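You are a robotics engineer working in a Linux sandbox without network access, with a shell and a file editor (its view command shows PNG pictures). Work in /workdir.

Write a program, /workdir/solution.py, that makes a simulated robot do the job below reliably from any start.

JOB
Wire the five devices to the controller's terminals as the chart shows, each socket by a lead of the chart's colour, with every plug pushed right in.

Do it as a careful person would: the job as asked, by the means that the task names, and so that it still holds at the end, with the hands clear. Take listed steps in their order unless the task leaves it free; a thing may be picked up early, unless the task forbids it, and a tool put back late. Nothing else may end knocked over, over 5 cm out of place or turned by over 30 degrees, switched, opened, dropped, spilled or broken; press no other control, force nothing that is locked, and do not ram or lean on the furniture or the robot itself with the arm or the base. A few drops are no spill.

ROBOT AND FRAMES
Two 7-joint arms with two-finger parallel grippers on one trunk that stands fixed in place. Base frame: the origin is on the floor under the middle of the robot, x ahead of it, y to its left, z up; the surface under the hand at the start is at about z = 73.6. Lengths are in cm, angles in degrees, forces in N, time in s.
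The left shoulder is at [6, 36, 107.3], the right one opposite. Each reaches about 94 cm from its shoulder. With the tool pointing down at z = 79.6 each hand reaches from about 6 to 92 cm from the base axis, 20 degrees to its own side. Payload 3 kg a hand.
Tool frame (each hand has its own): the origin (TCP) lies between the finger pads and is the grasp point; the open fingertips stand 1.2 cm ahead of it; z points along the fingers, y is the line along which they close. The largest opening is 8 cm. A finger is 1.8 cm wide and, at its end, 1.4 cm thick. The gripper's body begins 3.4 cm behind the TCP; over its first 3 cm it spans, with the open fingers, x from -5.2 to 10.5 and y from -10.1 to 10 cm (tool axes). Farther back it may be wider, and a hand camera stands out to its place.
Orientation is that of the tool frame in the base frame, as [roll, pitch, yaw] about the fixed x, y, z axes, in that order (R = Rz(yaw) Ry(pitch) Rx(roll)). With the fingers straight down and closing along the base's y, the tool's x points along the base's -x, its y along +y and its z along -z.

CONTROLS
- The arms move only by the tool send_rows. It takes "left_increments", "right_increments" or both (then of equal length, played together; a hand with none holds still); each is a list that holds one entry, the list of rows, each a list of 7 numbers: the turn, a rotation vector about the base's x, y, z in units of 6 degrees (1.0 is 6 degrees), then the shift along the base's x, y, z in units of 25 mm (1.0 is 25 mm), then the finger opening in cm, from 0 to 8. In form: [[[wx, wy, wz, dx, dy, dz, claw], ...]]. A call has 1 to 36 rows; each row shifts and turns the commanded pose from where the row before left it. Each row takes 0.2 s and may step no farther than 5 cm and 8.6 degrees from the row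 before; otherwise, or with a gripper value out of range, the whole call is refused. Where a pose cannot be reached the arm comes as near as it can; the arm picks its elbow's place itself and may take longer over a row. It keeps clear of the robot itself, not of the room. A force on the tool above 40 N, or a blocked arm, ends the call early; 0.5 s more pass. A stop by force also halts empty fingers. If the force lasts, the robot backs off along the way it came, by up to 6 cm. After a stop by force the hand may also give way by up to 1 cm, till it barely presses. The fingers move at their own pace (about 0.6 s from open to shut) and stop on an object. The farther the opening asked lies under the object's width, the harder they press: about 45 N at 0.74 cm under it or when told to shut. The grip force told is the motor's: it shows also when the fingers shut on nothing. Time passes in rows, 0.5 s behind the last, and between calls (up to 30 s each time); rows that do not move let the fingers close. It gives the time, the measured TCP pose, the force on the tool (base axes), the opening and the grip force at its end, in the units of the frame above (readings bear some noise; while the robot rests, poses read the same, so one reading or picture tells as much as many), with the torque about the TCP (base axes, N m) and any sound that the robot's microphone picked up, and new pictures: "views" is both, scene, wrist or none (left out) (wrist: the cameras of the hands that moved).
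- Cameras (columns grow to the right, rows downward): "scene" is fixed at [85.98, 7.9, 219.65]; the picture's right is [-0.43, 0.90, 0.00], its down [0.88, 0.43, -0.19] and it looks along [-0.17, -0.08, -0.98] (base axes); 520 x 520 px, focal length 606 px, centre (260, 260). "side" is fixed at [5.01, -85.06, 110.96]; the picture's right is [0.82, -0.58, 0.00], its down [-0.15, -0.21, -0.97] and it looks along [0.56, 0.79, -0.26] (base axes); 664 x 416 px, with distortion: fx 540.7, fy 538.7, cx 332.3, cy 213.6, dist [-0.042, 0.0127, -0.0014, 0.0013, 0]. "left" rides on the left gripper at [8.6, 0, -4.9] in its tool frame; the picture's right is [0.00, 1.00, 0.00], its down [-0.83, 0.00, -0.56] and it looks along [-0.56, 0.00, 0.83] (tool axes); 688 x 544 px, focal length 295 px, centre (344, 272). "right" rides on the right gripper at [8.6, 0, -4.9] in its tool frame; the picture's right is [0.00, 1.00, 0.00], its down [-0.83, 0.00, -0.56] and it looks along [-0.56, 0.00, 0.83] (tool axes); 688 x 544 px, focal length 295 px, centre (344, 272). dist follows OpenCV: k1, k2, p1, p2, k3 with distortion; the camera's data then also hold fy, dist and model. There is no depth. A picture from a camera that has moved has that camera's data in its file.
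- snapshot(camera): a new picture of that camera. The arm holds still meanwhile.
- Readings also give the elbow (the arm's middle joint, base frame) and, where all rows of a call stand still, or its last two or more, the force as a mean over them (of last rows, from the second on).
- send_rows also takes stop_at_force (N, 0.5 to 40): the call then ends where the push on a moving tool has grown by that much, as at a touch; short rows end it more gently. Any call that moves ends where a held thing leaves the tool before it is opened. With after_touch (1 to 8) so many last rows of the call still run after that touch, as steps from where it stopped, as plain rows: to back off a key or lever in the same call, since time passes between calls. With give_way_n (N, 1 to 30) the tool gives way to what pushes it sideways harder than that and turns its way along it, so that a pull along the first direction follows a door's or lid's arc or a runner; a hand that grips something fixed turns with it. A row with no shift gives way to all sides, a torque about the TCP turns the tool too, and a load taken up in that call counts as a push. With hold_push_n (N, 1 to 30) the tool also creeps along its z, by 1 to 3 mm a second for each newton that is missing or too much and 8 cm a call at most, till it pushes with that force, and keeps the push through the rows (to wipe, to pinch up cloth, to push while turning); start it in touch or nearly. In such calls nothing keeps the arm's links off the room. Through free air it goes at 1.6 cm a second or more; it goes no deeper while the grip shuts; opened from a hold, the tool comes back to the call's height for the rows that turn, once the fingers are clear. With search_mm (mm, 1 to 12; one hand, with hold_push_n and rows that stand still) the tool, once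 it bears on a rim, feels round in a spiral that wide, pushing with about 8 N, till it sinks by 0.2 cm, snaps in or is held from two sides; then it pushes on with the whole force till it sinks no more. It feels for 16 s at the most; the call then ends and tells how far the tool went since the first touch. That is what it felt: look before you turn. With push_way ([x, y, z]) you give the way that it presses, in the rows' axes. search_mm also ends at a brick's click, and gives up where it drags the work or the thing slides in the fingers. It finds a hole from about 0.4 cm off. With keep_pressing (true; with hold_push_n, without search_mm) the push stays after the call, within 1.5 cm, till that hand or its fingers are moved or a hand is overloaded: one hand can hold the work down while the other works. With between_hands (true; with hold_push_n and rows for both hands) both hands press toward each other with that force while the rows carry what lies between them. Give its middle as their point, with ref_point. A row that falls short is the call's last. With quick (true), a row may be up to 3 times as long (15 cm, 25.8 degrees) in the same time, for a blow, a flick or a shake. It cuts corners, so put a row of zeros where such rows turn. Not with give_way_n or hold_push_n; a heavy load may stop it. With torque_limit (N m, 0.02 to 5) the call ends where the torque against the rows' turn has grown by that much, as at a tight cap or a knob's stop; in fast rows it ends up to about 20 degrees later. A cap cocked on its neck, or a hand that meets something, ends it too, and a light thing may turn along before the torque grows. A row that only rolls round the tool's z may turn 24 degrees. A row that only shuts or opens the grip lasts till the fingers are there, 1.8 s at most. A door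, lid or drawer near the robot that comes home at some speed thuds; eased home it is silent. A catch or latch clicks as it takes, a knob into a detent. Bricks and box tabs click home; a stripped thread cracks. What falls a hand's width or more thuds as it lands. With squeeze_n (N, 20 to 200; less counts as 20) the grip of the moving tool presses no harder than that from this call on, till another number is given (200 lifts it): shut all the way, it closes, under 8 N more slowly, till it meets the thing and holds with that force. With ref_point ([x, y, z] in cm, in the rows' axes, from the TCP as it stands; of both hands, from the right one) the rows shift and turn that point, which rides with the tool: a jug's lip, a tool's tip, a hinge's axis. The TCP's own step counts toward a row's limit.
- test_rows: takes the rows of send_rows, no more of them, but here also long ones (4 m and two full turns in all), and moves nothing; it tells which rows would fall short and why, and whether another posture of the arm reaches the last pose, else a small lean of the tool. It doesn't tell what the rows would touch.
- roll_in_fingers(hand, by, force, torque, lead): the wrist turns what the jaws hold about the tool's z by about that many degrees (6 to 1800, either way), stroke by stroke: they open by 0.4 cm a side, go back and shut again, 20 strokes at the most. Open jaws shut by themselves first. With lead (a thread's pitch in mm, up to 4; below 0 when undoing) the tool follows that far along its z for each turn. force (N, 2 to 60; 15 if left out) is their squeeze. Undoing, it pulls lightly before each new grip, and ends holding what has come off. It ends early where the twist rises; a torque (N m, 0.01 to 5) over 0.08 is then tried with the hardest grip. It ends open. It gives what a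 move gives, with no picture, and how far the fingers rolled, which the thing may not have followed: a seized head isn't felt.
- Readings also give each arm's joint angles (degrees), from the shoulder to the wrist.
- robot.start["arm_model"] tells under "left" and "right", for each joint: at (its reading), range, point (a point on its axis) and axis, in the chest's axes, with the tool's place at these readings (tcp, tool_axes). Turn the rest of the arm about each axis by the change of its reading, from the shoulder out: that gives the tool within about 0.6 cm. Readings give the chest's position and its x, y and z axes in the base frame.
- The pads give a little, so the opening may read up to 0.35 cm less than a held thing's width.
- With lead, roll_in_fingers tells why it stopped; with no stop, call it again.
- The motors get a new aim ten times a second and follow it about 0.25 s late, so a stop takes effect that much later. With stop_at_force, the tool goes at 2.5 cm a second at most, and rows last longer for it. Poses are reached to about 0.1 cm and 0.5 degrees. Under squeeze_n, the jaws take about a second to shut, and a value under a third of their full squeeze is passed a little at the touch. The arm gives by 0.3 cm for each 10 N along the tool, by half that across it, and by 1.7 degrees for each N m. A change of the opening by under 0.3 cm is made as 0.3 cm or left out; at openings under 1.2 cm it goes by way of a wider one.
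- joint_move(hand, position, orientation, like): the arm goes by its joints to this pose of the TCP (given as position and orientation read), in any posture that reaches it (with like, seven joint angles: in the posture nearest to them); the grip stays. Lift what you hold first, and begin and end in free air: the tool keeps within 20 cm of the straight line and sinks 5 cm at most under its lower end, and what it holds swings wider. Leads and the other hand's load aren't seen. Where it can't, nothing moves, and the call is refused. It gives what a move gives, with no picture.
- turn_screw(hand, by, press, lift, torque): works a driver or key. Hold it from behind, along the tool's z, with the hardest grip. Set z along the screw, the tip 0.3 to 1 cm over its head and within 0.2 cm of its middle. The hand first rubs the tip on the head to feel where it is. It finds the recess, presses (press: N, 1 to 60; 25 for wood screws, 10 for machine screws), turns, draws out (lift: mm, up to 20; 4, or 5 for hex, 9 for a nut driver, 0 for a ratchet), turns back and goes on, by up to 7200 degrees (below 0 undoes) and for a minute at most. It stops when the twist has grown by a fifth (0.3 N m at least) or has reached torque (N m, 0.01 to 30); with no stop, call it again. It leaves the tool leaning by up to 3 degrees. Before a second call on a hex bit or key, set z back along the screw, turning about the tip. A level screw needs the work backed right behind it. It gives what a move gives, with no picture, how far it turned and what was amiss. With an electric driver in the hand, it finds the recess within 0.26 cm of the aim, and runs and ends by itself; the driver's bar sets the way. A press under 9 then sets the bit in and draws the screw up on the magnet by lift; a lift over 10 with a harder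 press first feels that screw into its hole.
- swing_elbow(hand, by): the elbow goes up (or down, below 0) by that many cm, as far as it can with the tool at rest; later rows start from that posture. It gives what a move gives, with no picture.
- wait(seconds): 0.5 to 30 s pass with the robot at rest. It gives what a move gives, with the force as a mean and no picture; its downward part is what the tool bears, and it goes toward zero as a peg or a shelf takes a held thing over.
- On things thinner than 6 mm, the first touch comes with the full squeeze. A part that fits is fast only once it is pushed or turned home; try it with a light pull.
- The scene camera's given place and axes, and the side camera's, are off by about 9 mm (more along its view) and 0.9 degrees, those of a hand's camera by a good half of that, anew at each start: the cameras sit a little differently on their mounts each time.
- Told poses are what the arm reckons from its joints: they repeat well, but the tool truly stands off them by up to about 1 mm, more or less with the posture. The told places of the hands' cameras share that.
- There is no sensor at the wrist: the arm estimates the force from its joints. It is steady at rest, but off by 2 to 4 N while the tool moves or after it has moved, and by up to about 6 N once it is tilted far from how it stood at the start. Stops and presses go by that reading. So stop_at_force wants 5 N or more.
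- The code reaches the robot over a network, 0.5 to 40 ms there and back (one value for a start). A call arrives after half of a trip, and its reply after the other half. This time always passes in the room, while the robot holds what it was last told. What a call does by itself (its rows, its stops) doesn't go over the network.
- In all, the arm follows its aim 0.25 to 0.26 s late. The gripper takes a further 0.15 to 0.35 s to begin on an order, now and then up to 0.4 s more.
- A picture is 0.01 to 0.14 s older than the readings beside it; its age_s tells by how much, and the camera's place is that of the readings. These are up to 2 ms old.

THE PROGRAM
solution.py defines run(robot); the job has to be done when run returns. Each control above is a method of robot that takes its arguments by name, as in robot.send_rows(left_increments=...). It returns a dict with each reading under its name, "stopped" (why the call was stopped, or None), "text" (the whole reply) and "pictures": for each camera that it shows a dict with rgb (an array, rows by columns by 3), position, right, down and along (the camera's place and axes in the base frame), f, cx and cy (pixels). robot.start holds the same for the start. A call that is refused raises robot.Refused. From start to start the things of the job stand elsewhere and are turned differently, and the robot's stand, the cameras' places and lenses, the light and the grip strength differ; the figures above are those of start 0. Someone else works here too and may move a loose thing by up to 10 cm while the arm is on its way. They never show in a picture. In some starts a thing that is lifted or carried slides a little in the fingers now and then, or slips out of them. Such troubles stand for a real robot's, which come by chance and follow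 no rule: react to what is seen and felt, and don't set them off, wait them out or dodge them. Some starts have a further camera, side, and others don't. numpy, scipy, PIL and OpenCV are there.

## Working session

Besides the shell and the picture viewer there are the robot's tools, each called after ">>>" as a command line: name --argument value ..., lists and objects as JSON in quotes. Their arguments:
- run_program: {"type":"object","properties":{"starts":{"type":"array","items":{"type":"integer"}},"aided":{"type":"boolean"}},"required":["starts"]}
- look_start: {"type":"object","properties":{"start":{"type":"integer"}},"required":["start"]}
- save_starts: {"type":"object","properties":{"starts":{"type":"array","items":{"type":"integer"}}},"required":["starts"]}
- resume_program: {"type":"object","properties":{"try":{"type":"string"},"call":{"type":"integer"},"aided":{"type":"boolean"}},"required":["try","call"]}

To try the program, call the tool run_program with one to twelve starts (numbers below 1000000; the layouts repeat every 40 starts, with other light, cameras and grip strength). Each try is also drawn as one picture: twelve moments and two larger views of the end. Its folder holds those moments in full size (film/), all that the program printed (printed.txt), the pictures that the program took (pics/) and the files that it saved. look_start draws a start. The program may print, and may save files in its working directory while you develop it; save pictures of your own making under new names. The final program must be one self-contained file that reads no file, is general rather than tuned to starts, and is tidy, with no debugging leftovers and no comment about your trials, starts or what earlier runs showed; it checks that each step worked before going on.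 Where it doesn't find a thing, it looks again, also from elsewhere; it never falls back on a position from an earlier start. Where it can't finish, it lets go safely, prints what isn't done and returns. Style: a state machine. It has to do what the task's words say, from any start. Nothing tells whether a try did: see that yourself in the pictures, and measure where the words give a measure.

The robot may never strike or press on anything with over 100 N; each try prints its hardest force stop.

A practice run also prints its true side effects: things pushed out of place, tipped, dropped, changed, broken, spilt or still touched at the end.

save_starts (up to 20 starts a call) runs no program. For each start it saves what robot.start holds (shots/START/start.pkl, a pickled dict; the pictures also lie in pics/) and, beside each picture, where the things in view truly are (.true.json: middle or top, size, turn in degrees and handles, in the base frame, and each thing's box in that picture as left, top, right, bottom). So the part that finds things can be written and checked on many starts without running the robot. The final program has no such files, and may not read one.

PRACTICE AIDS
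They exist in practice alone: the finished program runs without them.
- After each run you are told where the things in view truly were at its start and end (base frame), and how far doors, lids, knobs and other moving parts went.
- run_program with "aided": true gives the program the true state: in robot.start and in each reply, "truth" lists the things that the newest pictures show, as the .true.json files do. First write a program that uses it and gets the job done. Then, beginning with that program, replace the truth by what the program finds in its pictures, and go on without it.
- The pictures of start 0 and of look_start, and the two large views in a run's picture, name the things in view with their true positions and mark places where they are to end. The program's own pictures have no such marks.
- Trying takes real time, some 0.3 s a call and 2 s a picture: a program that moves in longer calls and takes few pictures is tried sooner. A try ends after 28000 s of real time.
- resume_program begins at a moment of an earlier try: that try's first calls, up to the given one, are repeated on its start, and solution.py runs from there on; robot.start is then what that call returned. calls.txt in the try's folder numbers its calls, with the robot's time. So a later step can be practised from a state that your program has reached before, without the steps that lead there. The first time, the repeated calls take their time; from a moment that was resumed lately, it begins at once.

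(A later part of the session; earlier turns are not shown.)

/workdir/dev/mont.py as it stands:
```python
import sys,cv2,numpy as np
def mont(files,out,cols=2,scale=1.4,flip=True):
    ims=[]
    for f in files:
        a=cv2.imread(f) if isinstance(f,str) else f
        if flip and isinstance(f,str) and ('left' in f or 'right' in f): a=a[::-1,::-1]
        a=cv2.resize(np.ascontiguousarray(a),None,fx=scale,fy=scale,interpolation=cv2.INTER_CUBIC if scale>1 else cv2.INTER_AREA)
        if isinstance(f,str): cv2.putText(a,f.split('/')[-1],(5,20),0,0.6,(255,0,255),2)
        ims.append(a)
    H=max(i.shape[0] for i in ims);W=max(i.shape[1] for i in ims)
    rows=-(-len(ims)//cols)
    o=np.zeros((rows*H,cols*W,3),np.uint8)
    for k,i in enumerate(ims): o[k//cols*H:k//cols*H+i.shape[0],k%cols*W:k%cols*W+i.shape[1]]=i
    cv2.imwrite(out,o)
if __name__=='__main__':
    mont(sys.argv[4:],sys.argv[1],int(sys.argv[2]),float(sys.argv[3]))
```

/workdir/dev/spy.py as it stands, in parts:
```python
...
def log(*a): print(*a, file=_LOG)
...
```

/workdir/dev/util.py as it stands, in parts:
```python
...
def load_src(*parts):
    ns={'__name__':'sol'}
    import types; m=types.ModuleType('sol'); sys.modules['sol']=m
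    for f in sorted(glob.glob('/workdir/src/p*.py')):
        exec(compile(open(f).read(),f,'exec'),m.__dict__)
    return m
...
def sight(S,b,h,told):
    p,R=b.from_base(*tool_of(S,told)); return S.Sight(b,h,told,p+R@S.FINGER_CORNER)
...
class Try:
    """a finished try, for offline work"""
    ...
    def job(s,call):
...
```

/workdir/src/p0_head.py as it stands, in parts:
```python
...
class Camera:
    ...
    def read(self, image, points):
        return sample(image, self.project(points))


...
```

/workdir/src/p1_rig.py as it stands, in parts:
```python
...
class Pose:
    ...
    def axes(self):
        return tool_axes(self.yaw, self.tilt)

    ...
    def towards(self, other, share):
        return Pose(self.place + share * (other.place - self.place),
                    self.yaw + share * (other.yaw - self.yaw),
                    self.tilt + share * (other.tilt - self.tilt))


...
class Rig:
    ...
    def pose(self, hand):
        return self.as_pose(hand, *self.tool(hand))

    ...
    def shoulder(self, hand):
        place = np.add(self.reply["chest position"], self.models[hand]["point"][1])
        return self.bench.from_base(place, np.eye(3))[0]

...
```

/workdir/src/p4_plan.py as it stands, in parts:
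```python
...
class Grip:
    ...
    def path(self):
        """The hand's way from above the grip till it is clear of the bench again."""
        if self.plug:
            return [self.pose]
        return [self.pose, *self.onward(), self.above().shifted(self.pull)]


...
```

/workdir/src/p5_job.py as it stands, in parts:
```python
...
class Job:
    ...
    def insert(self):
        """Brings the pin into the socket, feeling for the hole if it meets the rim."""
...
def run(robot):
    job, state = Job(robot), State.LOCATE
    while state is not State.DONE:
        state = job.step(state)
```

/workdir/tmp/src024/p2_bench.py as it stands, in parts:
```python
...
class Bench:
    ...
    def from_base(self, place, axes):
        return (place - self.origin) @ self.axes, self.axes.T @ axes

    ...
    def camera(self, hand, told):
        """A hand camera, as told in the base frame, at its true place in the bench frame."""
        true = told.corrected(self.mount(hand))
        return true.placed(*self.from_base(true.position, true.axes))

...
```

View /workdir/tmp/m.png

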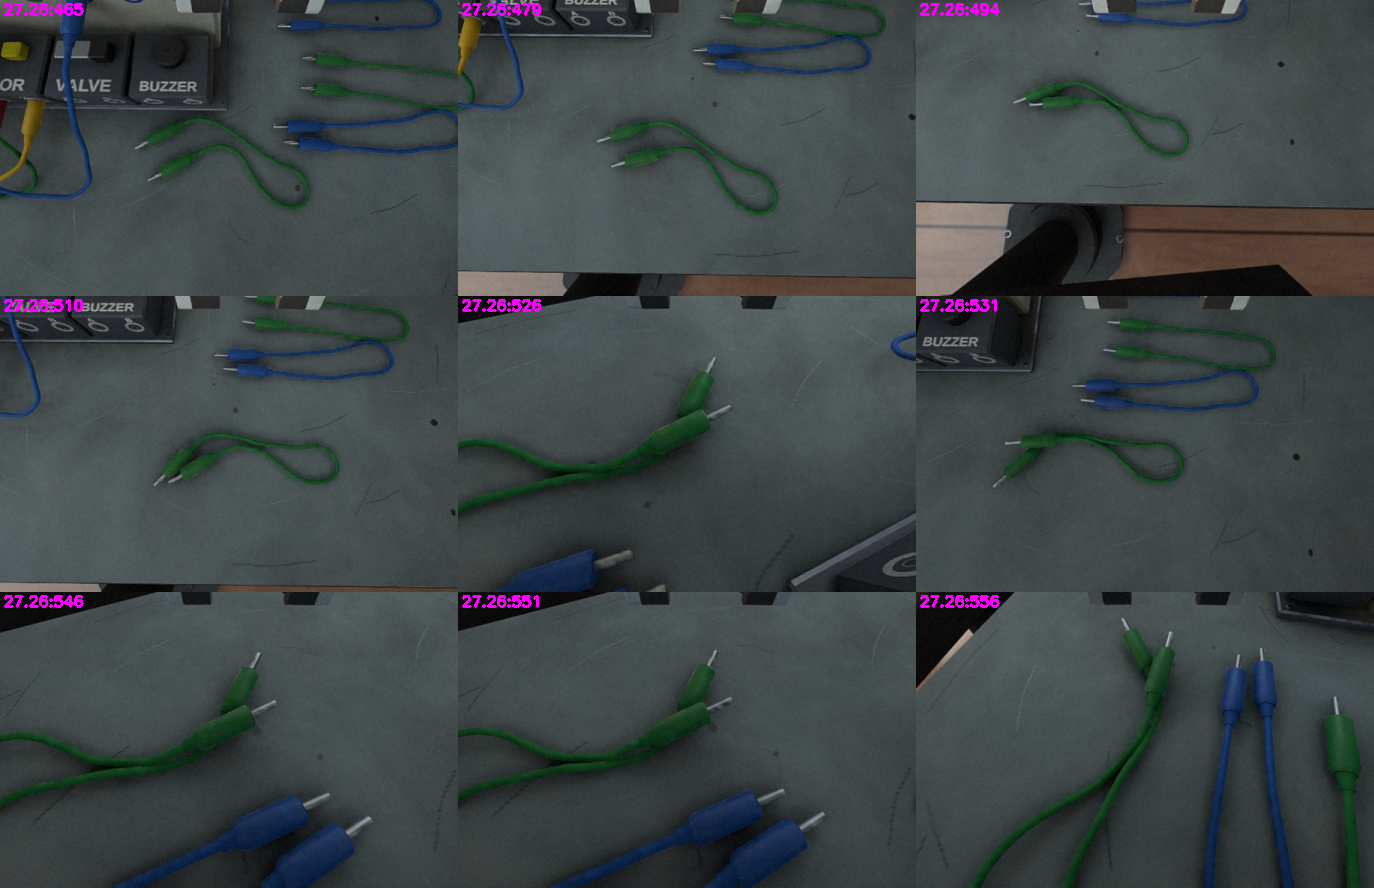

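```bash
cd /workdir && for r in 26 27 24 14 18 19 9; do echo "# $r"; grep -h "^== TUG" runs/027_start$r/log.txt 2>/dev/null | cut -c1-140 || true; done; ls runs/027_start26 | head; cat dev/util.py
```

```text
# 26
== TUG D0 try 1 left cost 15.96 [-8.65 21.51  1.23] y-90 t0 red [-9.9 -9.9  0. ]
== TUG D1 try 1 left cost 18.76 [-9.44 31.48  1.23] y75 t0 yellow [3.86 1.04 0.  ]
== TUG D4 try 1 left cost 19.28 [11.27 30.41  1.23] y-60 t0 red [1.04 3.86 0.  ]
== TUG D6 try 1 right cost 15.14 [ -4.43 -20.46   1.23] y60 t0 green [-8.66 -5.    0.  ]
== TUG D6 try 2 right cost 15.36 [-12.81 -24.38   1.29] y60 t-15 green [-1.04 -3.86  0.  ]
== TUG D6 try 3 right cost 21.79 [-18.53 -33.13   1.35] y60 t-30 green [4. 0. 0.]
== TUG D6 try 4 right cost 20.49 [-11.73 -26.7    1.23] y90 t0 green [3.86 1.04 0.  ]
== TUG D6 try 6 right cost 24.36 [ -8.05 -32.71   1.23] y90 t0 green [-1.81 -6.76  0.  ]
== TUG D7 try 1 right cost 22.41 [ -4.25 -35.44   1.23] y90 t0 blue [-2.83 -2.83  0.  ]
# 27
== TUG D0 try 1 left cost 7.81 [-5.35 23.38  1.23] y-45 t0 yellow [ 0. 10.  0.]
== TUG D4 try 1 left cost 26.22 [17.73 40.45  1.35] y-150 t-30 red [-13.44  13.44   0.  ]
== TUG D8 try 1 right cost 29.07 [  5.1  -42.43   1.23] y75 t0 green [-2.83 -2.83  0.  ]
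== TUG D8 try 2 right cost 27.41 [  2.78 -43.49   1.23] y90 t0 green [-7.  0.  0.]
== TUG D8 try 3 right cost 25.30 [ -5.54 -44.47   1.23] y60 t0 green [-3.86 -1.04  0.  ]
== TUG D8 try 4 right cost 20.79 [ -8.38 -48.65   1.23] y45 t0 green [-3.5  -6.06  0.  ]
== TUG D8 try 5 right cost 23.74 [-10.57 -48.83   1.23] y45 t0 green [-4.  0.  0.]
# 24
== TUG D0 try 1 left cost 17.78 [-7.48 27.5   1.23] y-105 t0 red [-13.44 -13.44   0.  ]
== TUG D2 try 2 left cost 13.96 [-7.51 24.46  1.23] y-30 t0 green [-1.81  6.76  0.  ]
== TUG D4 try 1 left cost 20.98 [ 4.56 29.54  1.23] y-30 t0 red [-2.    3.46  0.  ]
== TUG D4 try 2 left cost 21.91 [ 3.56 32.96  1.23] y-30 t0 red [-2.    3.46  0.  ]
== TUG D4 try 3 left cost 22.63 [ 2.65 36.46  1.23] y-30 t0 red [-2.    3.46  0.  ]
== TUG D4 try 4 left cost 19.09 [ 3.6  38.55  1.23] y-30 t0 red [-1.04  3.86  0.  ]
== TUG D5 try 1 left cost 18.54 [-18.12  24.49   1.23] y-105 t0 yellow [6.06 3.5  0.  ]
== TUG D6 try 1 right cost 14.58 [ -5.22 -23.54   1.23] y60 t0 green [-10.   0.   0.]
# 14
== TUG D0 try 1 left cost 7.75 [-11.48  24.2    1.23] y0 t0 yellow [-6.47 24.15  0.  ]
== TUG D2 try 1 left cost 7.98 [-20.15   0.22   1.23] y-45 t0 green [3.86 1.04 0.  ]
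== TUG D3 try 1 right cost 5.59 [ -8.27 -24.3    1.23] y-75 t0 green [ 6.06 -3.5   0.  ]
== TUG D5 try 1 right cost 8.15 [ -3.78 -24.58   1.23] y90 t0 green [ 9.66 -2.59  0.  ]
== TUG D5 try 2 right cost 17.89 [-12.5  -33.02   1.29] y15 t-15 yellow [9.9 9.9 0. ]
== TUG D6 try 2 right cost 20.40 [  1.23 -39.48   1.23] y75 t0 green [ 1.81 -6.76  0.  ]
== TUG D6 try 3 right cost 20.67 [  3.62 -29.44   1.23] y90 t0 green [ 8.66 -5.    0.  ]
== TUG D8 try 1 right cost 19.17 [  3.46 -30.75   1.23] y105 t0 green [ 2.   -3.46  0.  ]
== TUG D9 try 1 right cost 20.85 [ -1.95 -40.4    1.23] y90 t0 blue [ 6.06 -3.5   0.  ]
== TUG D9 try 2 right cost 24.05 [ -0.17 -39.47   1.23] y90 t0 blue [-2.   -3.46  0.  ]
# 18
== TUG D0 try 1 left cost 7.99 [ 1.5  26.53  1.23] y-75 t0 yellow [ 0. 14.  0.]
== TUG D2 try 1 left cost 19.55 [-8.86 37.66  1.23] y90 t0 green [-9.9  9.9  0. ]
== TUG D3 try 1 left cost 21.79 [ 5.97 42.52  1.23] y75 t0 blue [4.95 4.95 0.  ]
== TUG D3 try 2 left cost 27.98 [ 8.42 40.73  1.23] y75 t0 blue [-3.86  1.04  0.  ]
== TUG D3 try 3 left cost 24.62 [ 7.91 43.43  1.23] y30 t0 blue [ 2.83 -2.83  0.  ]
== TUG D4 try 1 left cost 22.08 [16.82 29.57  1.28] y-45 t12 red [-4.95  4.95  0.  ]
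== TUG D5 try 1 left cost 17.93 [-1.79 33.12  1.23] y-75 t0 yellow [3.86 1.04 0.  ]
== TUG D6 try 1 right cost 15.94 [ -3.28 -28.94   1.23] y-60 t0 green [-13.52  -3.62   0.  ]
# 19
== TUG D0 try 1 left cost 20.43 [-4.84 17.55  1.37] y90 t-45 red [-12.5   21.65   0.  ]
== TUG D2 try 1 left cost 20.64 [-6.48 30.06  1.23] y-15 t0 green [ 3.5  -6.06  0.  ]
== TUG D2 try 2 left cost 22.97 [-3.45 24.6   1.23] y-30 t0 green [ 1.04 -3.86  0.  ]
== TUG D2 try 3 left cost 13.21 [-7.38 21.99  1.23] y-15 t0 green [-2.   -3.46  0.  ]
== TUG D3 try 1 left cost 24.23 [ 5.72 38.5   1.23] y75 t0 blue [4. 0. 0.]
== TUG D3 try 2 left cost 18.47 [ 8.18 34.46  1.23] y75 t0 blue [ 3.46 -2.    0.  ]
== TUG D4 try 1 left cost 14.14 [-16.76  17.57   1.23] y-60 t0 red [ 9.5  16.45  0.  ]
== TUG D5 try 1 right cost 19.04 [-15.25 -36.48   1.23] y-75 t0 yellow [  7.   -12.12   0.  ]
== TUG D9 try 1 right cost 25.95 [ 19.22 -30.65   1.28] y-30 t12 blue [-6.76 -1.81  0.  ]
# 9
== TUG D0 try 1 left cost 13.35 [-3.42 18.24  1.37] y135 t-45 yellow [-9.9  9.9  0. ]
== TUG D2 try 1 right cost 4.97 [-11.18 -17.45   1.23] y90 t0 blue [-8.66 -5.    0.  ]
== TUG D5 try 1 left cost 20.33 [-19.42  31.08   1.23] y-15 t0 yellow [ 0. 25.  0.]
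== TUG D6 try 1 right cost 23.45 [-18.   -33.58   1.23] y75 t0 green [ 0. 10.  0.]
== TUG D6 try 2 right cost 21.91 [-21.6  -27.14   1.23] y60 t0 green [ 2.83 -2.83  0.  ]
== TUG D6 try 3 right cost 15.94 [-18.21 -29.56   1.23] y60 t0 green [ 4.95 -4.95  0.  ]
== TUG D8 try 1 left cost 24.16 [-14.22  53.62   1.23] y-45 t0 green [-6.06  3.5   0.  ]
== TUG D8 try 2 left cost 24.86 [-11.11  52.74   1.23] y-75 t0 green [7. 0. 0.]
== TUG D8 try 3 left cost 25.11 [-6.72 48.61  1.23] y-15 t0 green [ 1.81 -6.76  0.  ]
== TUG D9 try 1 right cost 24.67 [ 19.06 -24.22   1.37] y-120 t-45 blue [-9.9 -9.9  0. ]
calls.txt
film
film.png
log.txt
pics
printed.txt
replies.pkl
solution.py
state_037.pkl
state_054.pkl
import json,glob,cv2,numpy as np,sys,os
sys.path.insert(0,'/workdir/dev')
from mont import mont
def load_src(*parts):
    ns={'__name__':'sol'}
    import types; m=types.ModuleType('sol'); sys.modules['sol']=m
    for f in sorted(glob.glob('/workdir/src/p*.py')):
        exec(compile(open(f).read(),f,'exec'),m.__dict__)
    return m
def pic(f):
    d=json.load(open(f[:-4]+'.json')); d['rgb']=cv2.imread(f)[...,::-1]; return d
import pickle
def survey_data(S,pat='runs/008*'):
    for d in sorted(glob.glob('/workdir/'+pat)):
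        b=S.Bench(); b.values=pickle.load(open(d+'/bench.pkl','rb'))
        yield int(d.split('start')[1]),b,{h:[S.Camera.of(pic(f)) for f in sorted(glob.glob(f'{d}/pics/*_{h}.png'))[1:]] for h in S.HANDS}
CAX=np.array([[0,1,0],[-.829,0,-.559],[-.559,0,.829]]).T
def tool_of(S,told):
    st=tool_of.__dict__.setdefault('st',pickle.load(open('/workdir/shots/0/start.pkl','rb')))
    c0=S.Camera.of(st['pictures']['left']); T=S.DOWN
    cp=(c0.position-st['left_position'])@T; ax=T.T@c0.axes
    R=told.axes@ax.T
    return told.position-R@cp,R
def sight(S,b,h,told):
    p,R=b.from_base(*tool_of(S,told)); return S.Sight(b,h,told,p+R@S.FINGER_CORNER)
PAL=np.array([[0,0,255],[0,255,255],[0,255,0],[255,80,0]])
def draw(S,s,plugs=(),k=2,mask=False,lines=()):
    im=np.ascontiguousarray(s.camera.rgb[...,::-1])
    if mask: im=np.clip(im*.3+np.einsum('chw,cd->hwd',s.cover,PAL)*.7,0,255).astype('u1')
    im=cv2.resize(im,None,fx=k,fy=k,interpolation=cv2.INTER_CUBIC)
    I=lambda q:np.round(((np.asarray(q)+.5)*k-.5)*8).astype('i4')
    for p in plugs:
        for hl in p.hulls(s.camera): cv2.polylines(im,[I(hl)],True,(255,255,255),1,cv2.LINE_AA,3)
        cv2.polylines(im,[I(s.camera.project(p.point([0,-1.6])))],False,(255,0,255),1,cv2.LINE_AA,3)
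    for l in lines: cv2.polylines(im,[I(s.camera.project(l))],False,(255,255,255),1,cv2.LINE_AA,3)
    return np.ascontiguousarray(im[::-1,::-1])
def benches(S):
    D=pickle.load(open('/workdir/tmp/d008.pkl','rb'))
    for n,b,V in survey_data(S):
        b.values,b.grey,place=D[n]; b.outline_unit(); b.solids.append(S.chart_stand(place)); yield n,b,V
from v import rundir,snaps
class Try:
    """a finished try, for offline work"""
    def __init__(s,S,r):
        s.S=S; s.d=rundir(r); s.snaps=snaps(s.d); s.rep={}; s.log=open(s.d+'/log.txt').read()
        with open(s.d+'/replies.pkl','rb') as f:
            while True:
                try: n,name,k,rep=pickle.load(f); s.rep[n]=(name,k,rep)
                except EOFError: break
        s.states=sorted(int(f.split('_')[-1][:-4]) for f in glob.glob(s.d+'/state_*.pkl'))
    def job(s,call):
        S=s.S; n=max([k for k in s.states if k<=call] or s.states[:1]); d=pickle.load(open(s.d+'/state_%03d.pkl'%n,'rb'))
        k=max(k for k in s.rep if k<=call and 'left_position' in s.rep[k][2])
        class R:
            start={**pickle.load(open('/workdir/shots/0/start.pkl','rb')),**s.rep[k][2]}
            def snapshot(self,camera): return {'pictures':{camera:pic(s.snaps[call])}}
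        j=S.Job(R()); b=j.bench; b.values=d['values']; b.grey=d['grey']; b.solids=[S.Solid(c) for c in d['solids']]
        j.seats={k:S.Plug(**v) for k,v in d['seats'].items()}
        for k in 'mates seated'.split(): setattr(j,k,d[k])
        b.outline_plugs([j.seats[k] for k in j.seated if k[0]==row] for row in (0,1))
        return j
    def hand(s,call): return s.rep[call][1]['camera']
    def calls(s,state):
        import re
        for m in re.finditer(r'== %s ([DT])(\d)([^\n]*)\n(?:  [^\n]*\n)*?  (\d+) snap'%state,s.log): yield ('DT'.index(m[1]),int(m[2])),int(m[4]),m[3]
```

```bash
cd /workdir && cat src/p3_leads.py
```

```text
# ---------------------------------------------------------------- plugs and cables

@dataclass(eq=False)
class Plug:
    """A plug, placed by the middle of its barrel; its pin points along yaw and pitch."""
    colour: int
    scale: float
    middle: np.ndarray
    yaw: float
    pitch: float = 0.0

    def point(self, behind):
        """The point on the axis that lies so many nominal cm behind the barrel's front."""
        along = self.scale * (PLUG_MIDDLE - np.asarray(behind))
        return self.middle + np.multiply.outer(along, heading(self.yaw, self.pitch))

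    def moved(self, change, pivot):
        """The plug shifted ahead, left and up, and turned about a point so far behind its front."""
        yaw, pitch = self.yaw + change[3], self.pitch + change[4]
        arm = facing(yaw, pitch) @ (change[:3] + self.scale * (pivot - PLUG_MIDDLE) * INWARD)
        return replace(self, middle=self.point(pivot) + arm, yaw=yaw, pitch=pitch)

    def drawn_back(self, distance):
        return replace(self, middle=self.middle - distance * heading(self.yaw, self.pitch))

    def footprint(self):
        """Points all round the plug, pin and neck included."""
        behind = np.arange(-PIN_LENGTH, PLUG_END, 0.2)
        radii = self.scale * np.interp(behind, *np.vstack([[-0.01, 0.2], BARREL, NECK[1]]).T)
        return np.vstack([self.point(behind) + np.outer(radii, heading(self.yaw + side))
                          for side in (90, -90)])

    def hulls(self, camera):
        """The outlines of barrel and neck in a picture."""
        angles = np.arange(16) * math.pi / 8
        circle = np.column_stack([np.cos(angles), np.sin(angles)])
        circle = self.scale * circle @ facing(self.yaw, self.pitch)[:, 1:].T
        for part in (BARREL, NECK):
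            rings = self.point(part[:, 0])[:, None] + part[:, 1, None, None] * circle
            pixels = camera.project(rings).reshape(-1, 2)
            yield pixels[cv2.convexHull(pixels.astype(np.float32), returnPoints=False)[:, 0]]

    def outside(self, camera, pixels):
        """How many pixels each of `pixels` lies outside the plug's outline."""
        distances = []
        for hull in self.hulls(camera):
            edges = np.roll(hull, -1, axis=0) - hull
            normals = edges[:, ::-1] * (1, -1) / np.maximum(length(edges), 1e-9)[:, None]
            distances.append((pixels @ normals.T - np.sum(normals * hull, axis=1)).max(axis=1))
        return np.min(distances, axis=0)


@dataclass(eq=False)
class Lead:
    """What shows of a loose lead; `plug` is the end to take first, where `course` begins."""
    colour: int
    points: np.ndarray
    plug: Plug = None
    partner: Plug = None
    course: np.ndarray = None


def footprints(plugs):
    return np.reshape([plug.footprint() for plug in plugs if plug], (-1, 3))


def curl(course):
    """How far a cable turns to the left about its middle."""
    turns = wrap(np.diff(bearing(np.diff(course, axis=0))))
    quarter = len(turns) // 4
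    return turns[quarter:-quarter].sum()


def landing_place(seat):
    """Where a lead's free end is laid when its first plug goes to this seat."""
    return TAIL_PLACE + (0.0, seat.middle[1], 0.0)


class Sight:
    """A hand camera's picture, sorted into the leads' colours."""

    def __init__(self, bench, hand, told, fingertips):
        self.bench, self.camera = bench, bench.camera(hand, told)
        self.cover = colour_cover(told.rgb, bench.grey[hand])
        self.coloured = self.cover.max(axis=0)
        self.finger_row = int(self.camera.project(fingertips)[1]) - 3
        bright = told.rgb[..., :2].min(axis=2) > np.clip(1.8 * bench.grey[hand].mean(), 170, 225)
        self.glare = cv2.blur(bright.astype(np.float32), (41, 41))
        self.pixels = np.stack(np.indices(self.coloured.shape)[::-1], axis=-1)

    def ignore_ring(self, socket):
        ring = self.bench.socket(*socket) + [1.1 * heading(90, angle) for angle in range(0, 360, 15)]
        cv2.fillConvexPoly(self.coloured, self.camera.project(ring).round().astype(np.int32), 2.0)

    def around(self, plug):
        """The pixels on and about a plug that no other colour hides, and their cover."""
        corners = np.vstack(list(plug.hulls(self.camera)))
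        margin = 0.35 * self.camera.focal / max(self.camera.depth(plug.middle), 5.0) + 1
        left, top = np.maximum(corners.min(axis=0) - margin, 0).astype(int)
        right, bottom = np.maximum(corners.max(axis=0) + margin + 1, 0).astype(int)
        pixels = self.pixels[top:bottom, left:right].reshape(-1, 2)
        own = self.cover[plug.colour, top:bottom, left:right].ravel()
        hidden = self.coloured[top:bottom, left:right].ravel() > own + 0.2
        front, end = self.camera.project(plug.point([0.0, PLUG_END]))
        keep = ~hidden & ((pixels - end) @ (front - end) > 0)
        keep &= plug.outside(self.camera, pixels) < margin
        return pixels[keep], own[keep]

    def agreement(self, plug):
        """The shares of the plug's outline that its colour fills, and that it spills over."""
        pixels, own = self.around(plug)
        outside = plug.outside(self.camera, pixels)
        inner, outer = own[outside < -0.7], own[outside > 1.2]
        barrel = next(plug.hulls(self.camera)).astype(np.float32)
        area = max(len(inner), 0.55 * cv2.contourArea(barrel), 1.0)
        return inner.sum() / area, outer.sum() / max(len(outer), 1)

    def shows(self, plug, least=0.85):
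        filled, spilt = self.agreement(plug)
        return filled > least and spilt < 0.45

    def cable_before(self, seat, held, within):
        """Whether a cable shows so near the seat's socket that the held plug might pinch it."""
        offsets = lattice([0.0], np.arange(-within, within, 0.05), np.arange(0.0, within, 0.05))
        pixels = self.camera.project(seat.point(0.0) + offsets[length(offsets) < within])
        return sample(self.coloured, pixels[held.outside(self.camera, pixels) > 8]).sum() > 12


def fit_plug(sights, guess, spread, pivot=PLUG_MIDDLE):
    """The plug within `spread` of the guess that fits the pictures best, and its misfit."""
    plug, change = guess, np.zeros(6)
    for softness in (2.0, 0.6) if spread[3] else (3.0, 1.5, 0.7, 0.7):
        patches = [(sight.camera, *sight.around(plug)) for sight in sights]

        def errors(values):
            moved, growth = guess.moved(values * spread, pivot), values[5] * spread[5]
            return np.concatenate([values] + [
                expit((growth - moved.outside(camera, pixels)) / softness) - own
                for camera, pixels, own in patches])

        fit = least_squares(errors, change, ftol=1e-3, max_nfev=15)
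        change = fit.x
        plug = guess.moved(change * spread, pivot)
    return plug, fit.cost


class Scene:
    """What a sight shows of the leads that lie on the bench."""

    def __init__(self, sight, seated):
        self.sight, self.camera, self.bench = sight, sight.camera, sight.bench
        self.ground = self.camera.at_height(sight.pixels, 0.4)
        near = length(self.ground - self.camera.position) < 2.0 * self.camera.position[2]
        open_view = ((inside_edge(self.ground) > 0) & near).astype(np.uint8)
        open_view[sight.finger_row:] = 0
        hulls = [self.camera.project(solid.corners) for solid in self.bench.solids]
        for hull in hulls + [hull for plug in seated for hull in plug.hulls(self.camera)]:
            cv2.fillConvexPoly(open_view, cv2.convexHull(hull.round().astype(np.int32)), 0)
        self.open_view = open_view.astype(np.float32)
        self.plugs = [plug for colour in COLOURS for plug in self.find_plugs(colour)]
        self.cables, self.cable_colours = self.cable_points()
        self.points = np.vstack([self.cables, footprints(self.plugs)])

    def rough_plugs(self, colour):
        """Places and yaws at which the colour has about a plug's shape, the likeliest first."""
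        cover = self.sight.cover[colour]
        solid = cv2.morphologyEx(cover, cv2.MORPH_CLOSE, np.ones((2, 2))) * self.open_view > 0.5
        radius = cv2.distanceTransform(solid.astype(np.uint8), cv2.DIST_L2, 5)
        thick = radius * self.camera.depth(self.ground) / self.camera.focal > 0.42
        spots = self.camera.at_height(self.sight.pixels[thick], PLUG_RADIUS * self.bench.scale)
        spots = thinned(spots, 0.2)[:1500]
        along = np.linspace(-1.2, 1.2, 5)
        template = ((0.4, along, (-0.35, 0.0, 0.35)), (0.15, (-2.7, -2.3, -1.9), [0.0]),
                    (-0.15, (2.2, 2.6), (-0.2, 0.2)), (-0.2, along, (-1.0, 1.0)),
                    (-0.1, (-2.7, -2.3), (-0.7, 0.7)))
        yaws = np.arange(-180.0, 180.0, 7.5)
        scores = 0.0
        for weight, ahead, left in template:
            offsets = [self.bench.scale * lattice(ahead, left, [0.0]) @ facing(y).T for y in yaws]
            scores += weight * self.camera.read(cover, spots[:, None, None] + offsets).mean(axis=2)
        best = scores.max(axis=1)
        return [(spots[k], yaws[scores[k].argmax()]) for k in np.argsort(-best) if best[k] > 0.3]

    def find_plugs(self, colour):
        plugs, tried = [], []
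        for spot, yaw in self.rough_plugs(colour):
            if any(length(other.point([0.6, 1.6, 2.6]) - spot).min() < 0.85 for other in tried):
                continue
            guesses = [Plug(colour, self.bench.scale, spot, yaw + flip) for flip in (0.0, 180.0)]
            plug = max((fit_plug([self.sight], guess, LYING_SPREAD)[0] for guess in guesses),
                       key=lambda each: np.subtract(*self.sight.agreement(each)))
            tried += [guesses[0], plug]
            if self.sight.shows(plug) and all(length(p.middle - plug.middle) > 0.8 for p in plugs):
                plugs.append(plug)
        return plugs

    def cable_points(self):
        """Bench points under all that is coloured and isn't one of the plugs, and their colours."""
        plugs = np.zeros(self.open_view.shape, np.uint8)
        for hull in (hull for plug in self.plugs for hull in plug.hulls(self.camera)):
            cv2.fillConvexPoly(plugs, hull.round().astype(np.int32), 1)
        cables = self.sight.coloured * self.open_view * (1 - cv2.dilate(plugs, np.ones((5, 5))))
        cables = ndimage.binary_opening(cables > 0.5, np.ones((2, 2)))
        points = thinned(self.camera.at_height(self.sight.pixels[cables], CABLE_RADIUS), 0.1)
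        return points, np.argmax([self.camera.read(each, points) for each in self.sight.cover], axis=0)

    def hidden_share(self, plug, behind):
        """How much of the plug's top is covered by other colours, at these places along it."""
        others = np.delete(self.sight.cover, plug.colour, axis=0).max(axis=0)
        return self.camera.read(others, plug.point(behind)).mean()

    def cable_start(self, plug):
        """Where the plug's cable seems to begin, on the bench, and its bearing there."""
        pixels = self.camera.project(plug.point([PLUG_END - 1.0, PLUG_END]))
        before, start = self.camera.at_height(pixels, CABLE_RADIUS)
        return start, bearing(start - before)

    def trace(self, plug, ends):
        """Follows a plug's cable by a beam search.

        Gives (cost, course) of the best way to each of the plugs in `ends` that was reached,
        and under None that of the best way of a cable's length that ends anywhere. Plugs
        that lie side by side are taken to be joined, at a high cost, even if that can't be seen.
        """
        step, unseen = 0.5, 0.2
        turns = np.array([-34.0, -18.0, -7.0, 0.0, 7.0, 18.0, 34.0])
        bare = 1 - np.maximum(self.sight.cover[plug.colour], 0.7 * self.sight.coloured)
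        bare[self.camera.rgb[..., :2].min(axis=2) > 235] *= 0.4
        tolls = cv2.GaussianBlur(bare, (0, 0), 0.8) - unseen
        overhanging = (inside_edge(self.ground) < 0) & (tolls < 0) & (cv2.blur(bare, (15, 15)) > 0.4)
        tolls *= np.maximum(self.open_view, overhanging)
        start, way = self.cable_start(plug)
        courses, ways, costs = start[None, None], np.array([way]), np.zeros(1)
        goals = [(end, *self.cable_start(end)) for end in ends if end is not plug]
        full = round(CABLE_LENGTH / step)
        found = {}
        for end, place, other in goals:
            if length(place - start) < 12.0 and abs(wrap(other - way)) < 60.0:
                bend = (start + place + 0.47 * CABLE_LENGTH * (heading(way) + heading(other))) / 2
                found[end] = 12.0, np.vstack([np.linspace(start, bend, full // 2, endpoint=False),
                                              np.linspace(bend, place, full // 2)])
        for count in range(1, round(1.3 * full)):
            parents = np.repeat(np.arange(len(ways)), len(turns))
            ways = np.add.outer(ways, turns).ravel()
            angles = np.radians(ways)
            heads = courses[parents, -1] + step * np.column_stack(
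                [np.cos(angles), np.sin(angles), 0 * angles])
            costs = np.add.outer(costs, (turns / 45) ** 2).ravel()
            costs += unseen + self.camera.read(tolls, heads)
            order = np.argsort(costs)
            cells = (np.round(heads[:, :2] / 0.25) @ (1e3, 1e6) + np.round(wrap(ways) / 15))[order]
            keep = order[np.sort(np.unique(cells, return_index=True)[1])[:700]]
            courses = np.concatenate([courses[parents[keep]], heads[keep, None]], axis=1)
            heads, ways, costs = heads[keep], ways[keep], costs[keep]
            if count == full:
                found[None] = costs[0], courses[0]
            for end, place, way in goals if count > 0.6 * full else []:
                arrived = np.flatnonzero((length(heads - place) < 0.5) & (abs(wrap(ways - way)) > 120))
                if len(arrived):
                    cost = costs[arrived[0]] + 0.5 * max(0, abs(count - full) - 0.12 * full)
                    if cost < found.get(end, (np.inf,))[0]:
                        found[end] = cost, courses[arrived[0]]
        return found

    def pair_off(self, colour, anchors):
        """Pairs off the ends of one colour: its lying plugs and the seated `anchors`.

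        Gives for each end its partner, or None, and the course of its cable.
        """
        lying = [plug for plug in self.plugs if plug.colour == colour]
        traces = {end: self.trace(end, lying if end in anchors else lying + anchors)
                  for end in anchors + lying}

        def link(one, other):
            there = traces[one].get(other, (np.inf, None))
            back = traces.get(other, {}).get(one, (np.inf, None))
            return there if there[0] <= back[0] else (back[0], back[1][::-1])

        def pairings(ends):
            if not ends:
                yield 0.0, {}
                return
            for other in [None] + ends[1:]:
                cost = link(ends[0], other)[0] if other else min(link(ends[0], None)[0], 8.0) + 2.0
                if other and ends[0] in anchors:
                    cost += 0.6 * max(0.0, length(other.middle - landing_place(ends[0])) - 5.0)
                for more, pairs in pairings([end for end in ends[1:] if end is not other]):
                    yield cost + more, {**pairs, ends[0]: other, other: ends[0]}

        pairs = min(pairings(list(traces)), key=lambda each: each[0])[1]
        return {end: (pairs[end], link(end, pairs[end])[1]) for end in traces}

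    def loose_leads(self, colour, anchors, loops):
        """The loose leads of a colour.

        Of those that are plugged in, `anchors` holds the single plugs and `loops` the pairs.
        """
        rest = np.vstack([self.cables[self.cable_colours == colour],
                          footprints(plug for plug in self.plugs if plug.colour == colour)])
        leads = []
        pairs = self.pair_off(colour, anchors)
        singles = sum(partner is None for partner, _ in pairs.values())
        for plug, (partner, course) in pairs.items():
            distances = distance_to(np.vstack([course, footprints([plug, partner])]), rest)
            points = rest[distances < 0.7]
            hanging = singles == 1 and (inside_edge(points) < 0.5).any()
            if plug in anchors or partner in anchors:
                rest = rest[distances > 1.0]
            elif len(points) and (hanging and not partner or curl(course) > (0 if partner else 90)):
                if partner or self.clear_of(loops, course).mean() > 0.1:
                    leads.append(Lead(colour, points, plug, partner, course))
        for lead in leads:
            rest = rest[distance_to(lead.points, rest) > 1.5]
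        rest = thinned(rest[self.clear_of(loops, rest)], 0.3)
        if len(rest) > 1:
            groups = fclusterdata(rest, 2.5, "distance")
            leads += [Lead(colour, rest[groups == group])
                      for group, count in Counter(groups).items() if count > 25]
        return leads

    def clear_of(self, loops, points):
        """Whether no cable that hangs between these pairs of plugs could show at the points."""
        pixels = self.camera.project(points)
        rays = np.array([self.camera.at_height(pixels, height) for height in (0, 3, 6, 9)])
        ends = np.reshape([[plug.point(PLUG_END) for plug in pair] for pair in loops], (-1, 2, 3))
        spans = length(rays[:, :, None, None] - ends).sum(axis=3)
        return (spans > CABLE_LENGTH - 0.5).all(axis=(0, 2))
```

```bash
cd /workdir && sed -n 1,60p runs/027_start26/log.txt | cut -c1-150 | tail -30; ls dev; cat dev/mont.py; nproc
```

```text
  27 31.2/40 l[-8.99 21.98 12.93] y-90 t-0.2 F[-1  1  1] w2.04 r[ -8.97 -22.09  12.93] y90 t-0.1 F[ 0 -1  0] w2.04  
  28 snap left
  29 snap right
  30 34.8/43 l[-3.06 20.03 22.02] y0 t-21.0 F[-1 -1 -1] w2.04 r[ -2.98 -20.    22.06] y0 t-21.0 F[ 1 -1  0] w2.04  
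  31 snap left
  32 snap right
  33 snap left
  34 snap right
== READ_CHART - try 0
  35 39.7/52 l[ 6.   13.96 40.04] y0 t19.9 F[ 1 -1 -1] w8.00 r[  6.   -14.02  40.04] y-0 t20.1 F[ 0 -1  1] w8.00  
  36 snap left
  37 snap right
== CHOOSE - try 0
== CLEAR D0 try 1
  38 45.6/60 r[-10.02 -55.93  26.01] y-0 t0.1 F[0 1 0] w8.00  
  39 48.1/62 l[-4.75  9.42 22.28] y-0 t-20.8 F[-1  0  1] w8.00  
  40 50.4/63 l[-4.8   9.38 22.32] y-0 t-20.9 F[-1 -1 -1] w8.00 JOINT [-28  28  66 114 -15  73  41] [ 23  13  10 114   7  72  24]  
  41 51.3/64 l[-4.74  9.39 22.28] y-0 t-20.9 F[-2 -1 -1] w8.00  
  42 snap left
== FIND_LEAD D0 try 1
== TUG D0 try 1 left cost 15.96 [-8.65 21.51  1.23] y-90 t0 red [-9.9 -9.9  0. ]
  44 56.2/74 l[-2.36 21.54 17.33] y-0 t-20.9 F[-3  0  0] w8.00  
  45 snap left
  47 62.3/81 l[-8.69 21.41  8.26] y-90 t0.1 F[2 0 1] w2.44  
  48 65.0/83 l[-8.68 21.27  3.5 ] y-90 t-0.3 F[-1  1  1] w2.44  
  49 66.3/84 l[-8.64 21.42  1.58] y-90 t0.2 F[ 0 -1  0] w2.44  
  50 67.6/85 l[-8.64 21.36  1.21] y-90 t0.2 F[0 0 2] w2.44  
  51 68.9/87 l[-8.64 21.36  1.21] y-90 t0.2 F[0 0 2] w0.27  
  52 76.0/109 l[-18.67  11.34   1.8 ] y-90 t0.2 F[-1 -1  1] w0.27  
  53 77.3/111 l[-18.66  11.36   1.8 ] y-90 t-0.0 F[ 0 -1  0] w1.97  
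base0.py
build.py
ed.py
edge.py
held_data.py
hs.py
ins.py
j.py
l.py
land.py
mont.py
ortho0.py
pin.py
pu.py
replay.py
s.py
spy.py
sw.py
t_a.py
t_bench.py
t_cal.py
t_chart.py
t_col.py
t_geo.py
t_held.py
t_held2.py
t_held3.py
t_ortho.py
t_plug.py
t_prof.py
t_tug.py
tri0.py
util.py
v.py
why.py
x_run.py
x_survey.py
x_touch.py
import sys,cv2,numpy as np
def mont(files,out,cols=2,scale=1.4,flip=True):
    ims=[]
    for f in files:
        a=cv2.imread(f) if isinstance(f,str) else f
        if flip and isinstance(f,str) and ('left' in f or 'right' in f): a=a[::-1,::-1]
        a=cv2.resize(np.ascontiguousarray(a),None,fx=scale,fy=scale,interpolation=cv2.INTER_CUBIC if scale>1 else cv2.INTER_AREA)
        if isinstance(f,str): cv2.putText(a,f.split('/')[-1],(5,20),0,0.6,(255,0,255),2)
        ims.append(a)
    H=max(i.shape[0] for i in ims);W=max(i.shape[1] for i in ims)
    rows=-(-len(ims)//cols)
    o=np.zeros((rows*H,cols*W,3),np.uint8)
    for k,i in enumerate(ims): o[k//cols*H:k//cols*H+i.shape[0],k%cols*W:k%cols*W+i.shape[1]]=i
    cv2.imwrite(out,o)
if __name__=='__main__':
    mont(sys.argv[4:],sys.argv[1],int(sys.argv[2]),float(sys.argv[3]))
2
```

```bash
cd /workdir && cat > dev/tv.py <<'E'
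"""tv.py run[:socket] ... : top-down crops before each tug with fingers and pull, then the look after it"""
import sys,re; sys.path.insert(0,'/workdir/dev')
from util import *
S=load_src(); ims=[]; K=9; R=16
def ortho(s,c):
    g=np.stack(np.meshgrid(np.arange(2*R*K),np.arange(2*R*K),indexing='ij'),-1)
    P=np.concatenate([c[:2]+R-g/K,np.full(g.shape[:2]+(1,),.4)],-1)
    im=s.camera.read(s.camera.rgb,P)[...,::-1]
    im=np.clip(im*(140/np.median(im[im>0])),0,255).astype('u1')
    return np.ascontiguousarray(im),(lambda p:np.round((c[:2]+R-np.asarray(p)[...,:2])*K)[...,::-1].astype('i4'))
def tugs_of(T):
    for m in re.finditer(r'== TUG ([DT]\d) try (\d+) (\w+)[^\n]*\n((?:  [^\n]*\n)*)',T.log):
        calls=[int(l.split()[0]) for l in m[4].splitlines() if l.split()[0].isdigit()]
        sn=[c for c in calls if c in T.snaps]; h=m[3]
        shut=[c for c in calls if c not in T.snaps and T.rep[c][2].get(h+'_width',9)<1.0]
        if sn and shut: yield m[1],int(m[2]),h,sn[0],shut,m.end()
if __name__=='__main__':
  for a in sys.argv[1:]:
    r,*so=a.split(':'); T=Try(S,r); L=[t for t in tugs_of(T) if not so or t[0] in so]
    for i,(sock,tr,h,sn,shut,end) in enumerate(L):
        p0=T.job(shut[0]).rig.pose(h); p1=T.job(shut[-1]).rig.pose(h); op=T.rep[shut[0]-1][2][h+'_width']; w=T.rep[shut[0]][2][h+'_width']
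        c=p0.towards(p1,.3).place; im,I=ortho(T.job(sn).rig.sight(h),c)
        for s in (1,-1): cv2.polylines(im,[I(p0.place+np.array([[a,s*(op/2+b),1.2] for a,b in ((-.9,0),(.9,0),(.9,1.43),(-.9,1.43))])@p0.axes.T)],True,(255,255,255),1,cv2.LINE_AA)
        cv2.arrowedLine(im,tuple(I(p0.place).tolist()),tuple(I(p1.place).tolist()),(255,0,255),1,cv2.LINE_AA)
        top=max(T.job(k).rig.pose(h).place[2] for k in shut)
        cv2.putText(im,f'{r} {sock}/{tr} :{sn} w{w:.1f}',(3,12),0,.45,(255,0,255),1); ims.append(im)
        if i+1==len(L) or L[i+1][0]!=sock:
            m=re.search(r'(\d+) snap (\w+)\n(?:  \d+ [\d.]+/[^\n]*\n)*(?:== FIND_LEAD[^\n]*\n)?(?:  \d+ [\d.]+/[^\n]*\n)*== (GRASP|TUG)',T.log[end:])
            if m: im,I=ortho(T.job(int(m[1])).rig.sight(m[2]),c); cv2.putText(im,'after',(3,12),0,.45,(0,255,255),1); ims.append(im)
  mont(ims,'/workdir/tmp/m.png',6,1)
E
python3 dev/tv.py 27.26:D6 27.27:D8 27.24:D4 27.9:D6 27.18:D3 27.19:D2
```

```text
(no output)
```

View /workdir/tmp/m.png

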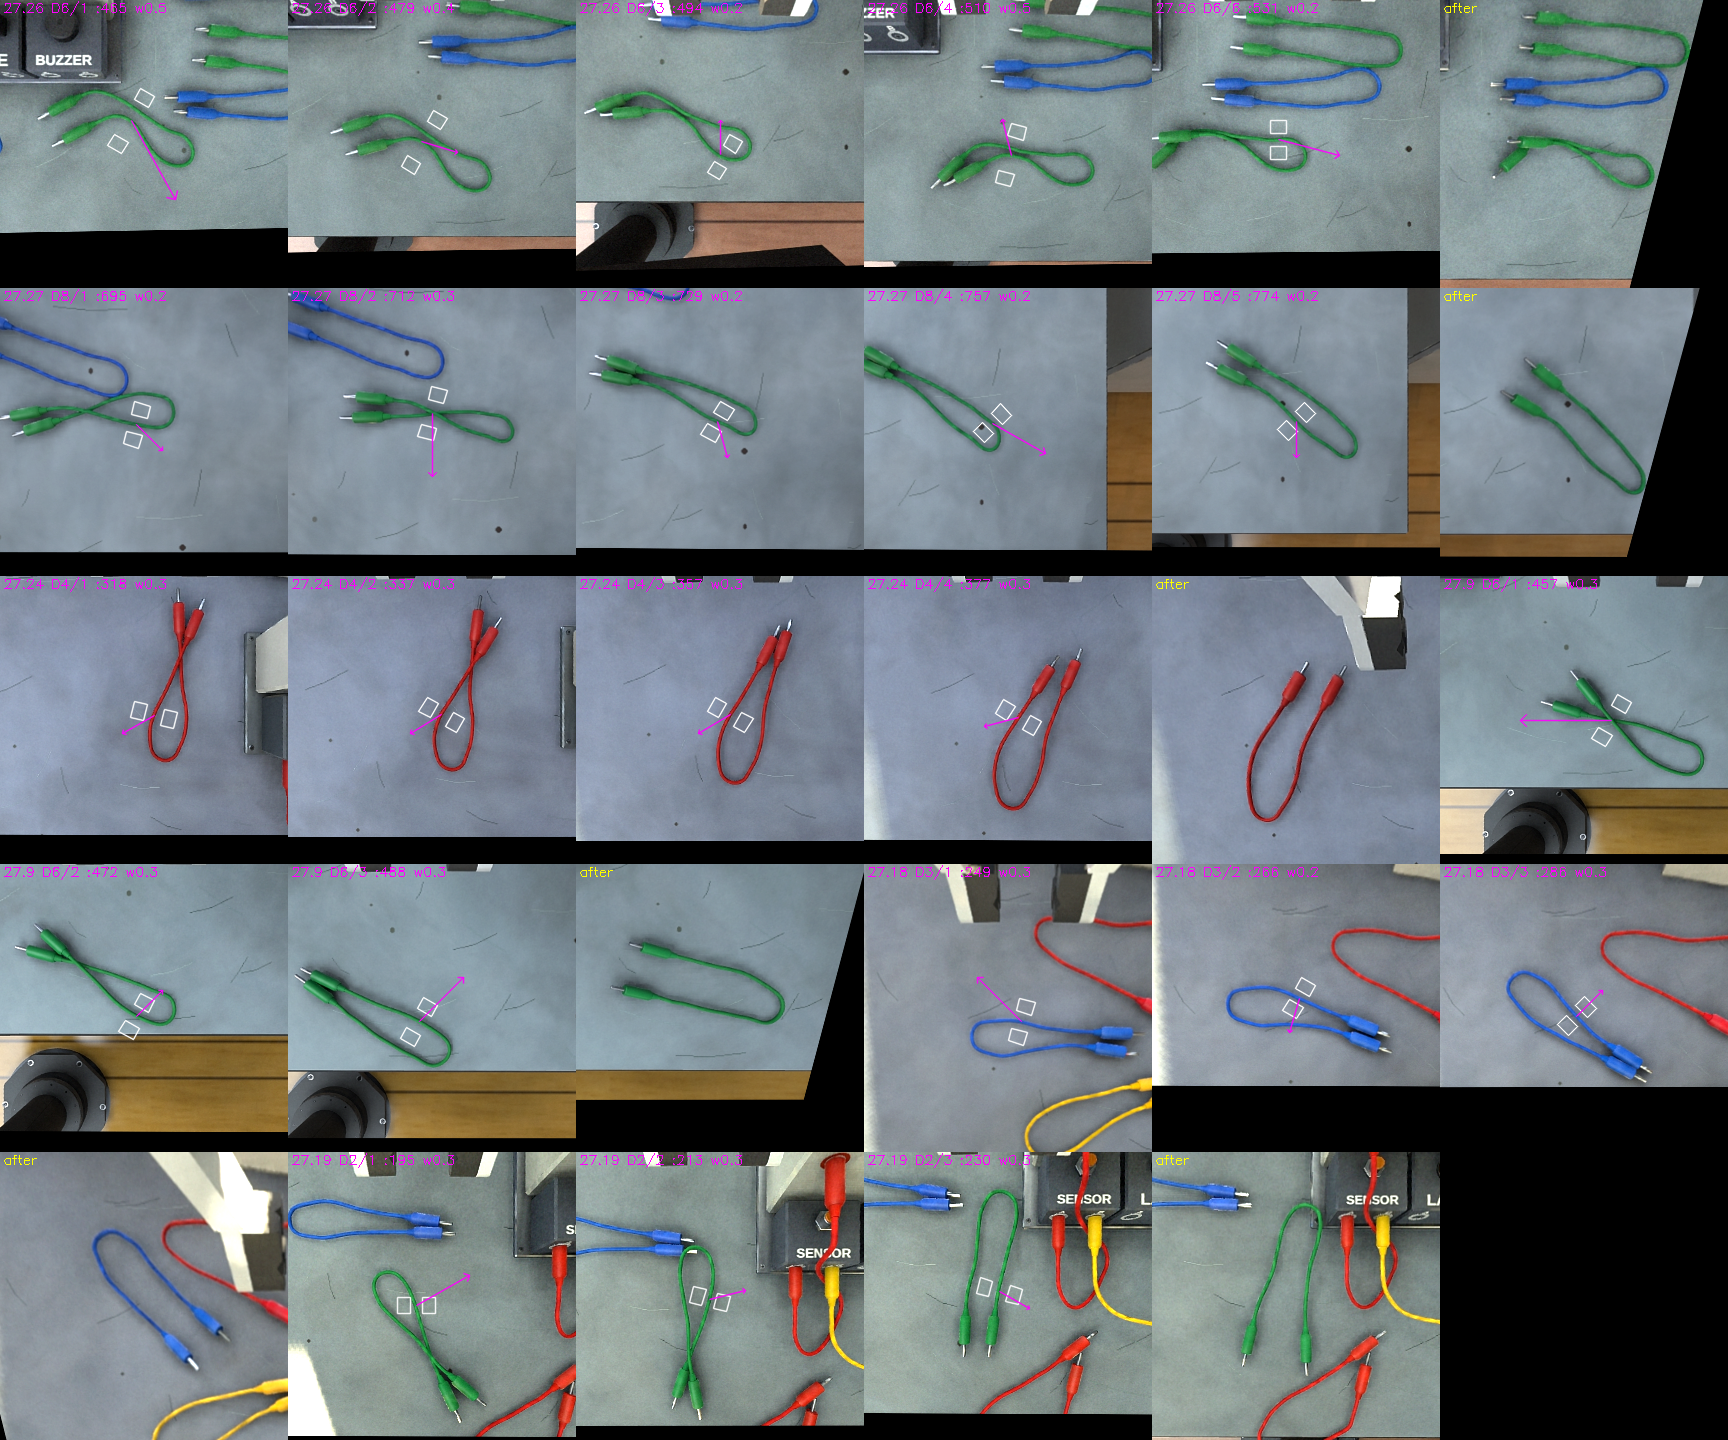

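```bash
cd /workdir && python3 - <<'E'
import sys; sys.path.insert(0,'dev')
from util import *
S=load_src(); T=Try(S,'27.9'); j=T.job(404)
print(j.bench.from_base(np.array([41,76,0.]),np.eye(3))[0], j.bench.yaw, j.rig.shoulder('left'))
E
python3 dev/tv.py 27.9:D0:D5:D8 27.20 24.20 24.9:D0:D5
```

```text
[ -8.05113247  74.02687963 -74.03107854] 10.833651996802317 [-49.94753661  41.30851445  33.25892146]
numpy/_core/fromnumeric.py:3860: RuntimeWarning: Mean of empty slice.
  return _methods._mean(a, axis=axis, dtype=dtype,
numpy/_core/_methods.py:144: RuntimeWarning: invalid value encountered in scalar divide
  ret = ret.dtype.type(ret / rcount)
/workdir/dev/tv.py:9: RuntimeWarning: invalid value encountered in cast
  im=np.clip(im*(140/np.median(im[im>0])),0,255).astype('u1')
```

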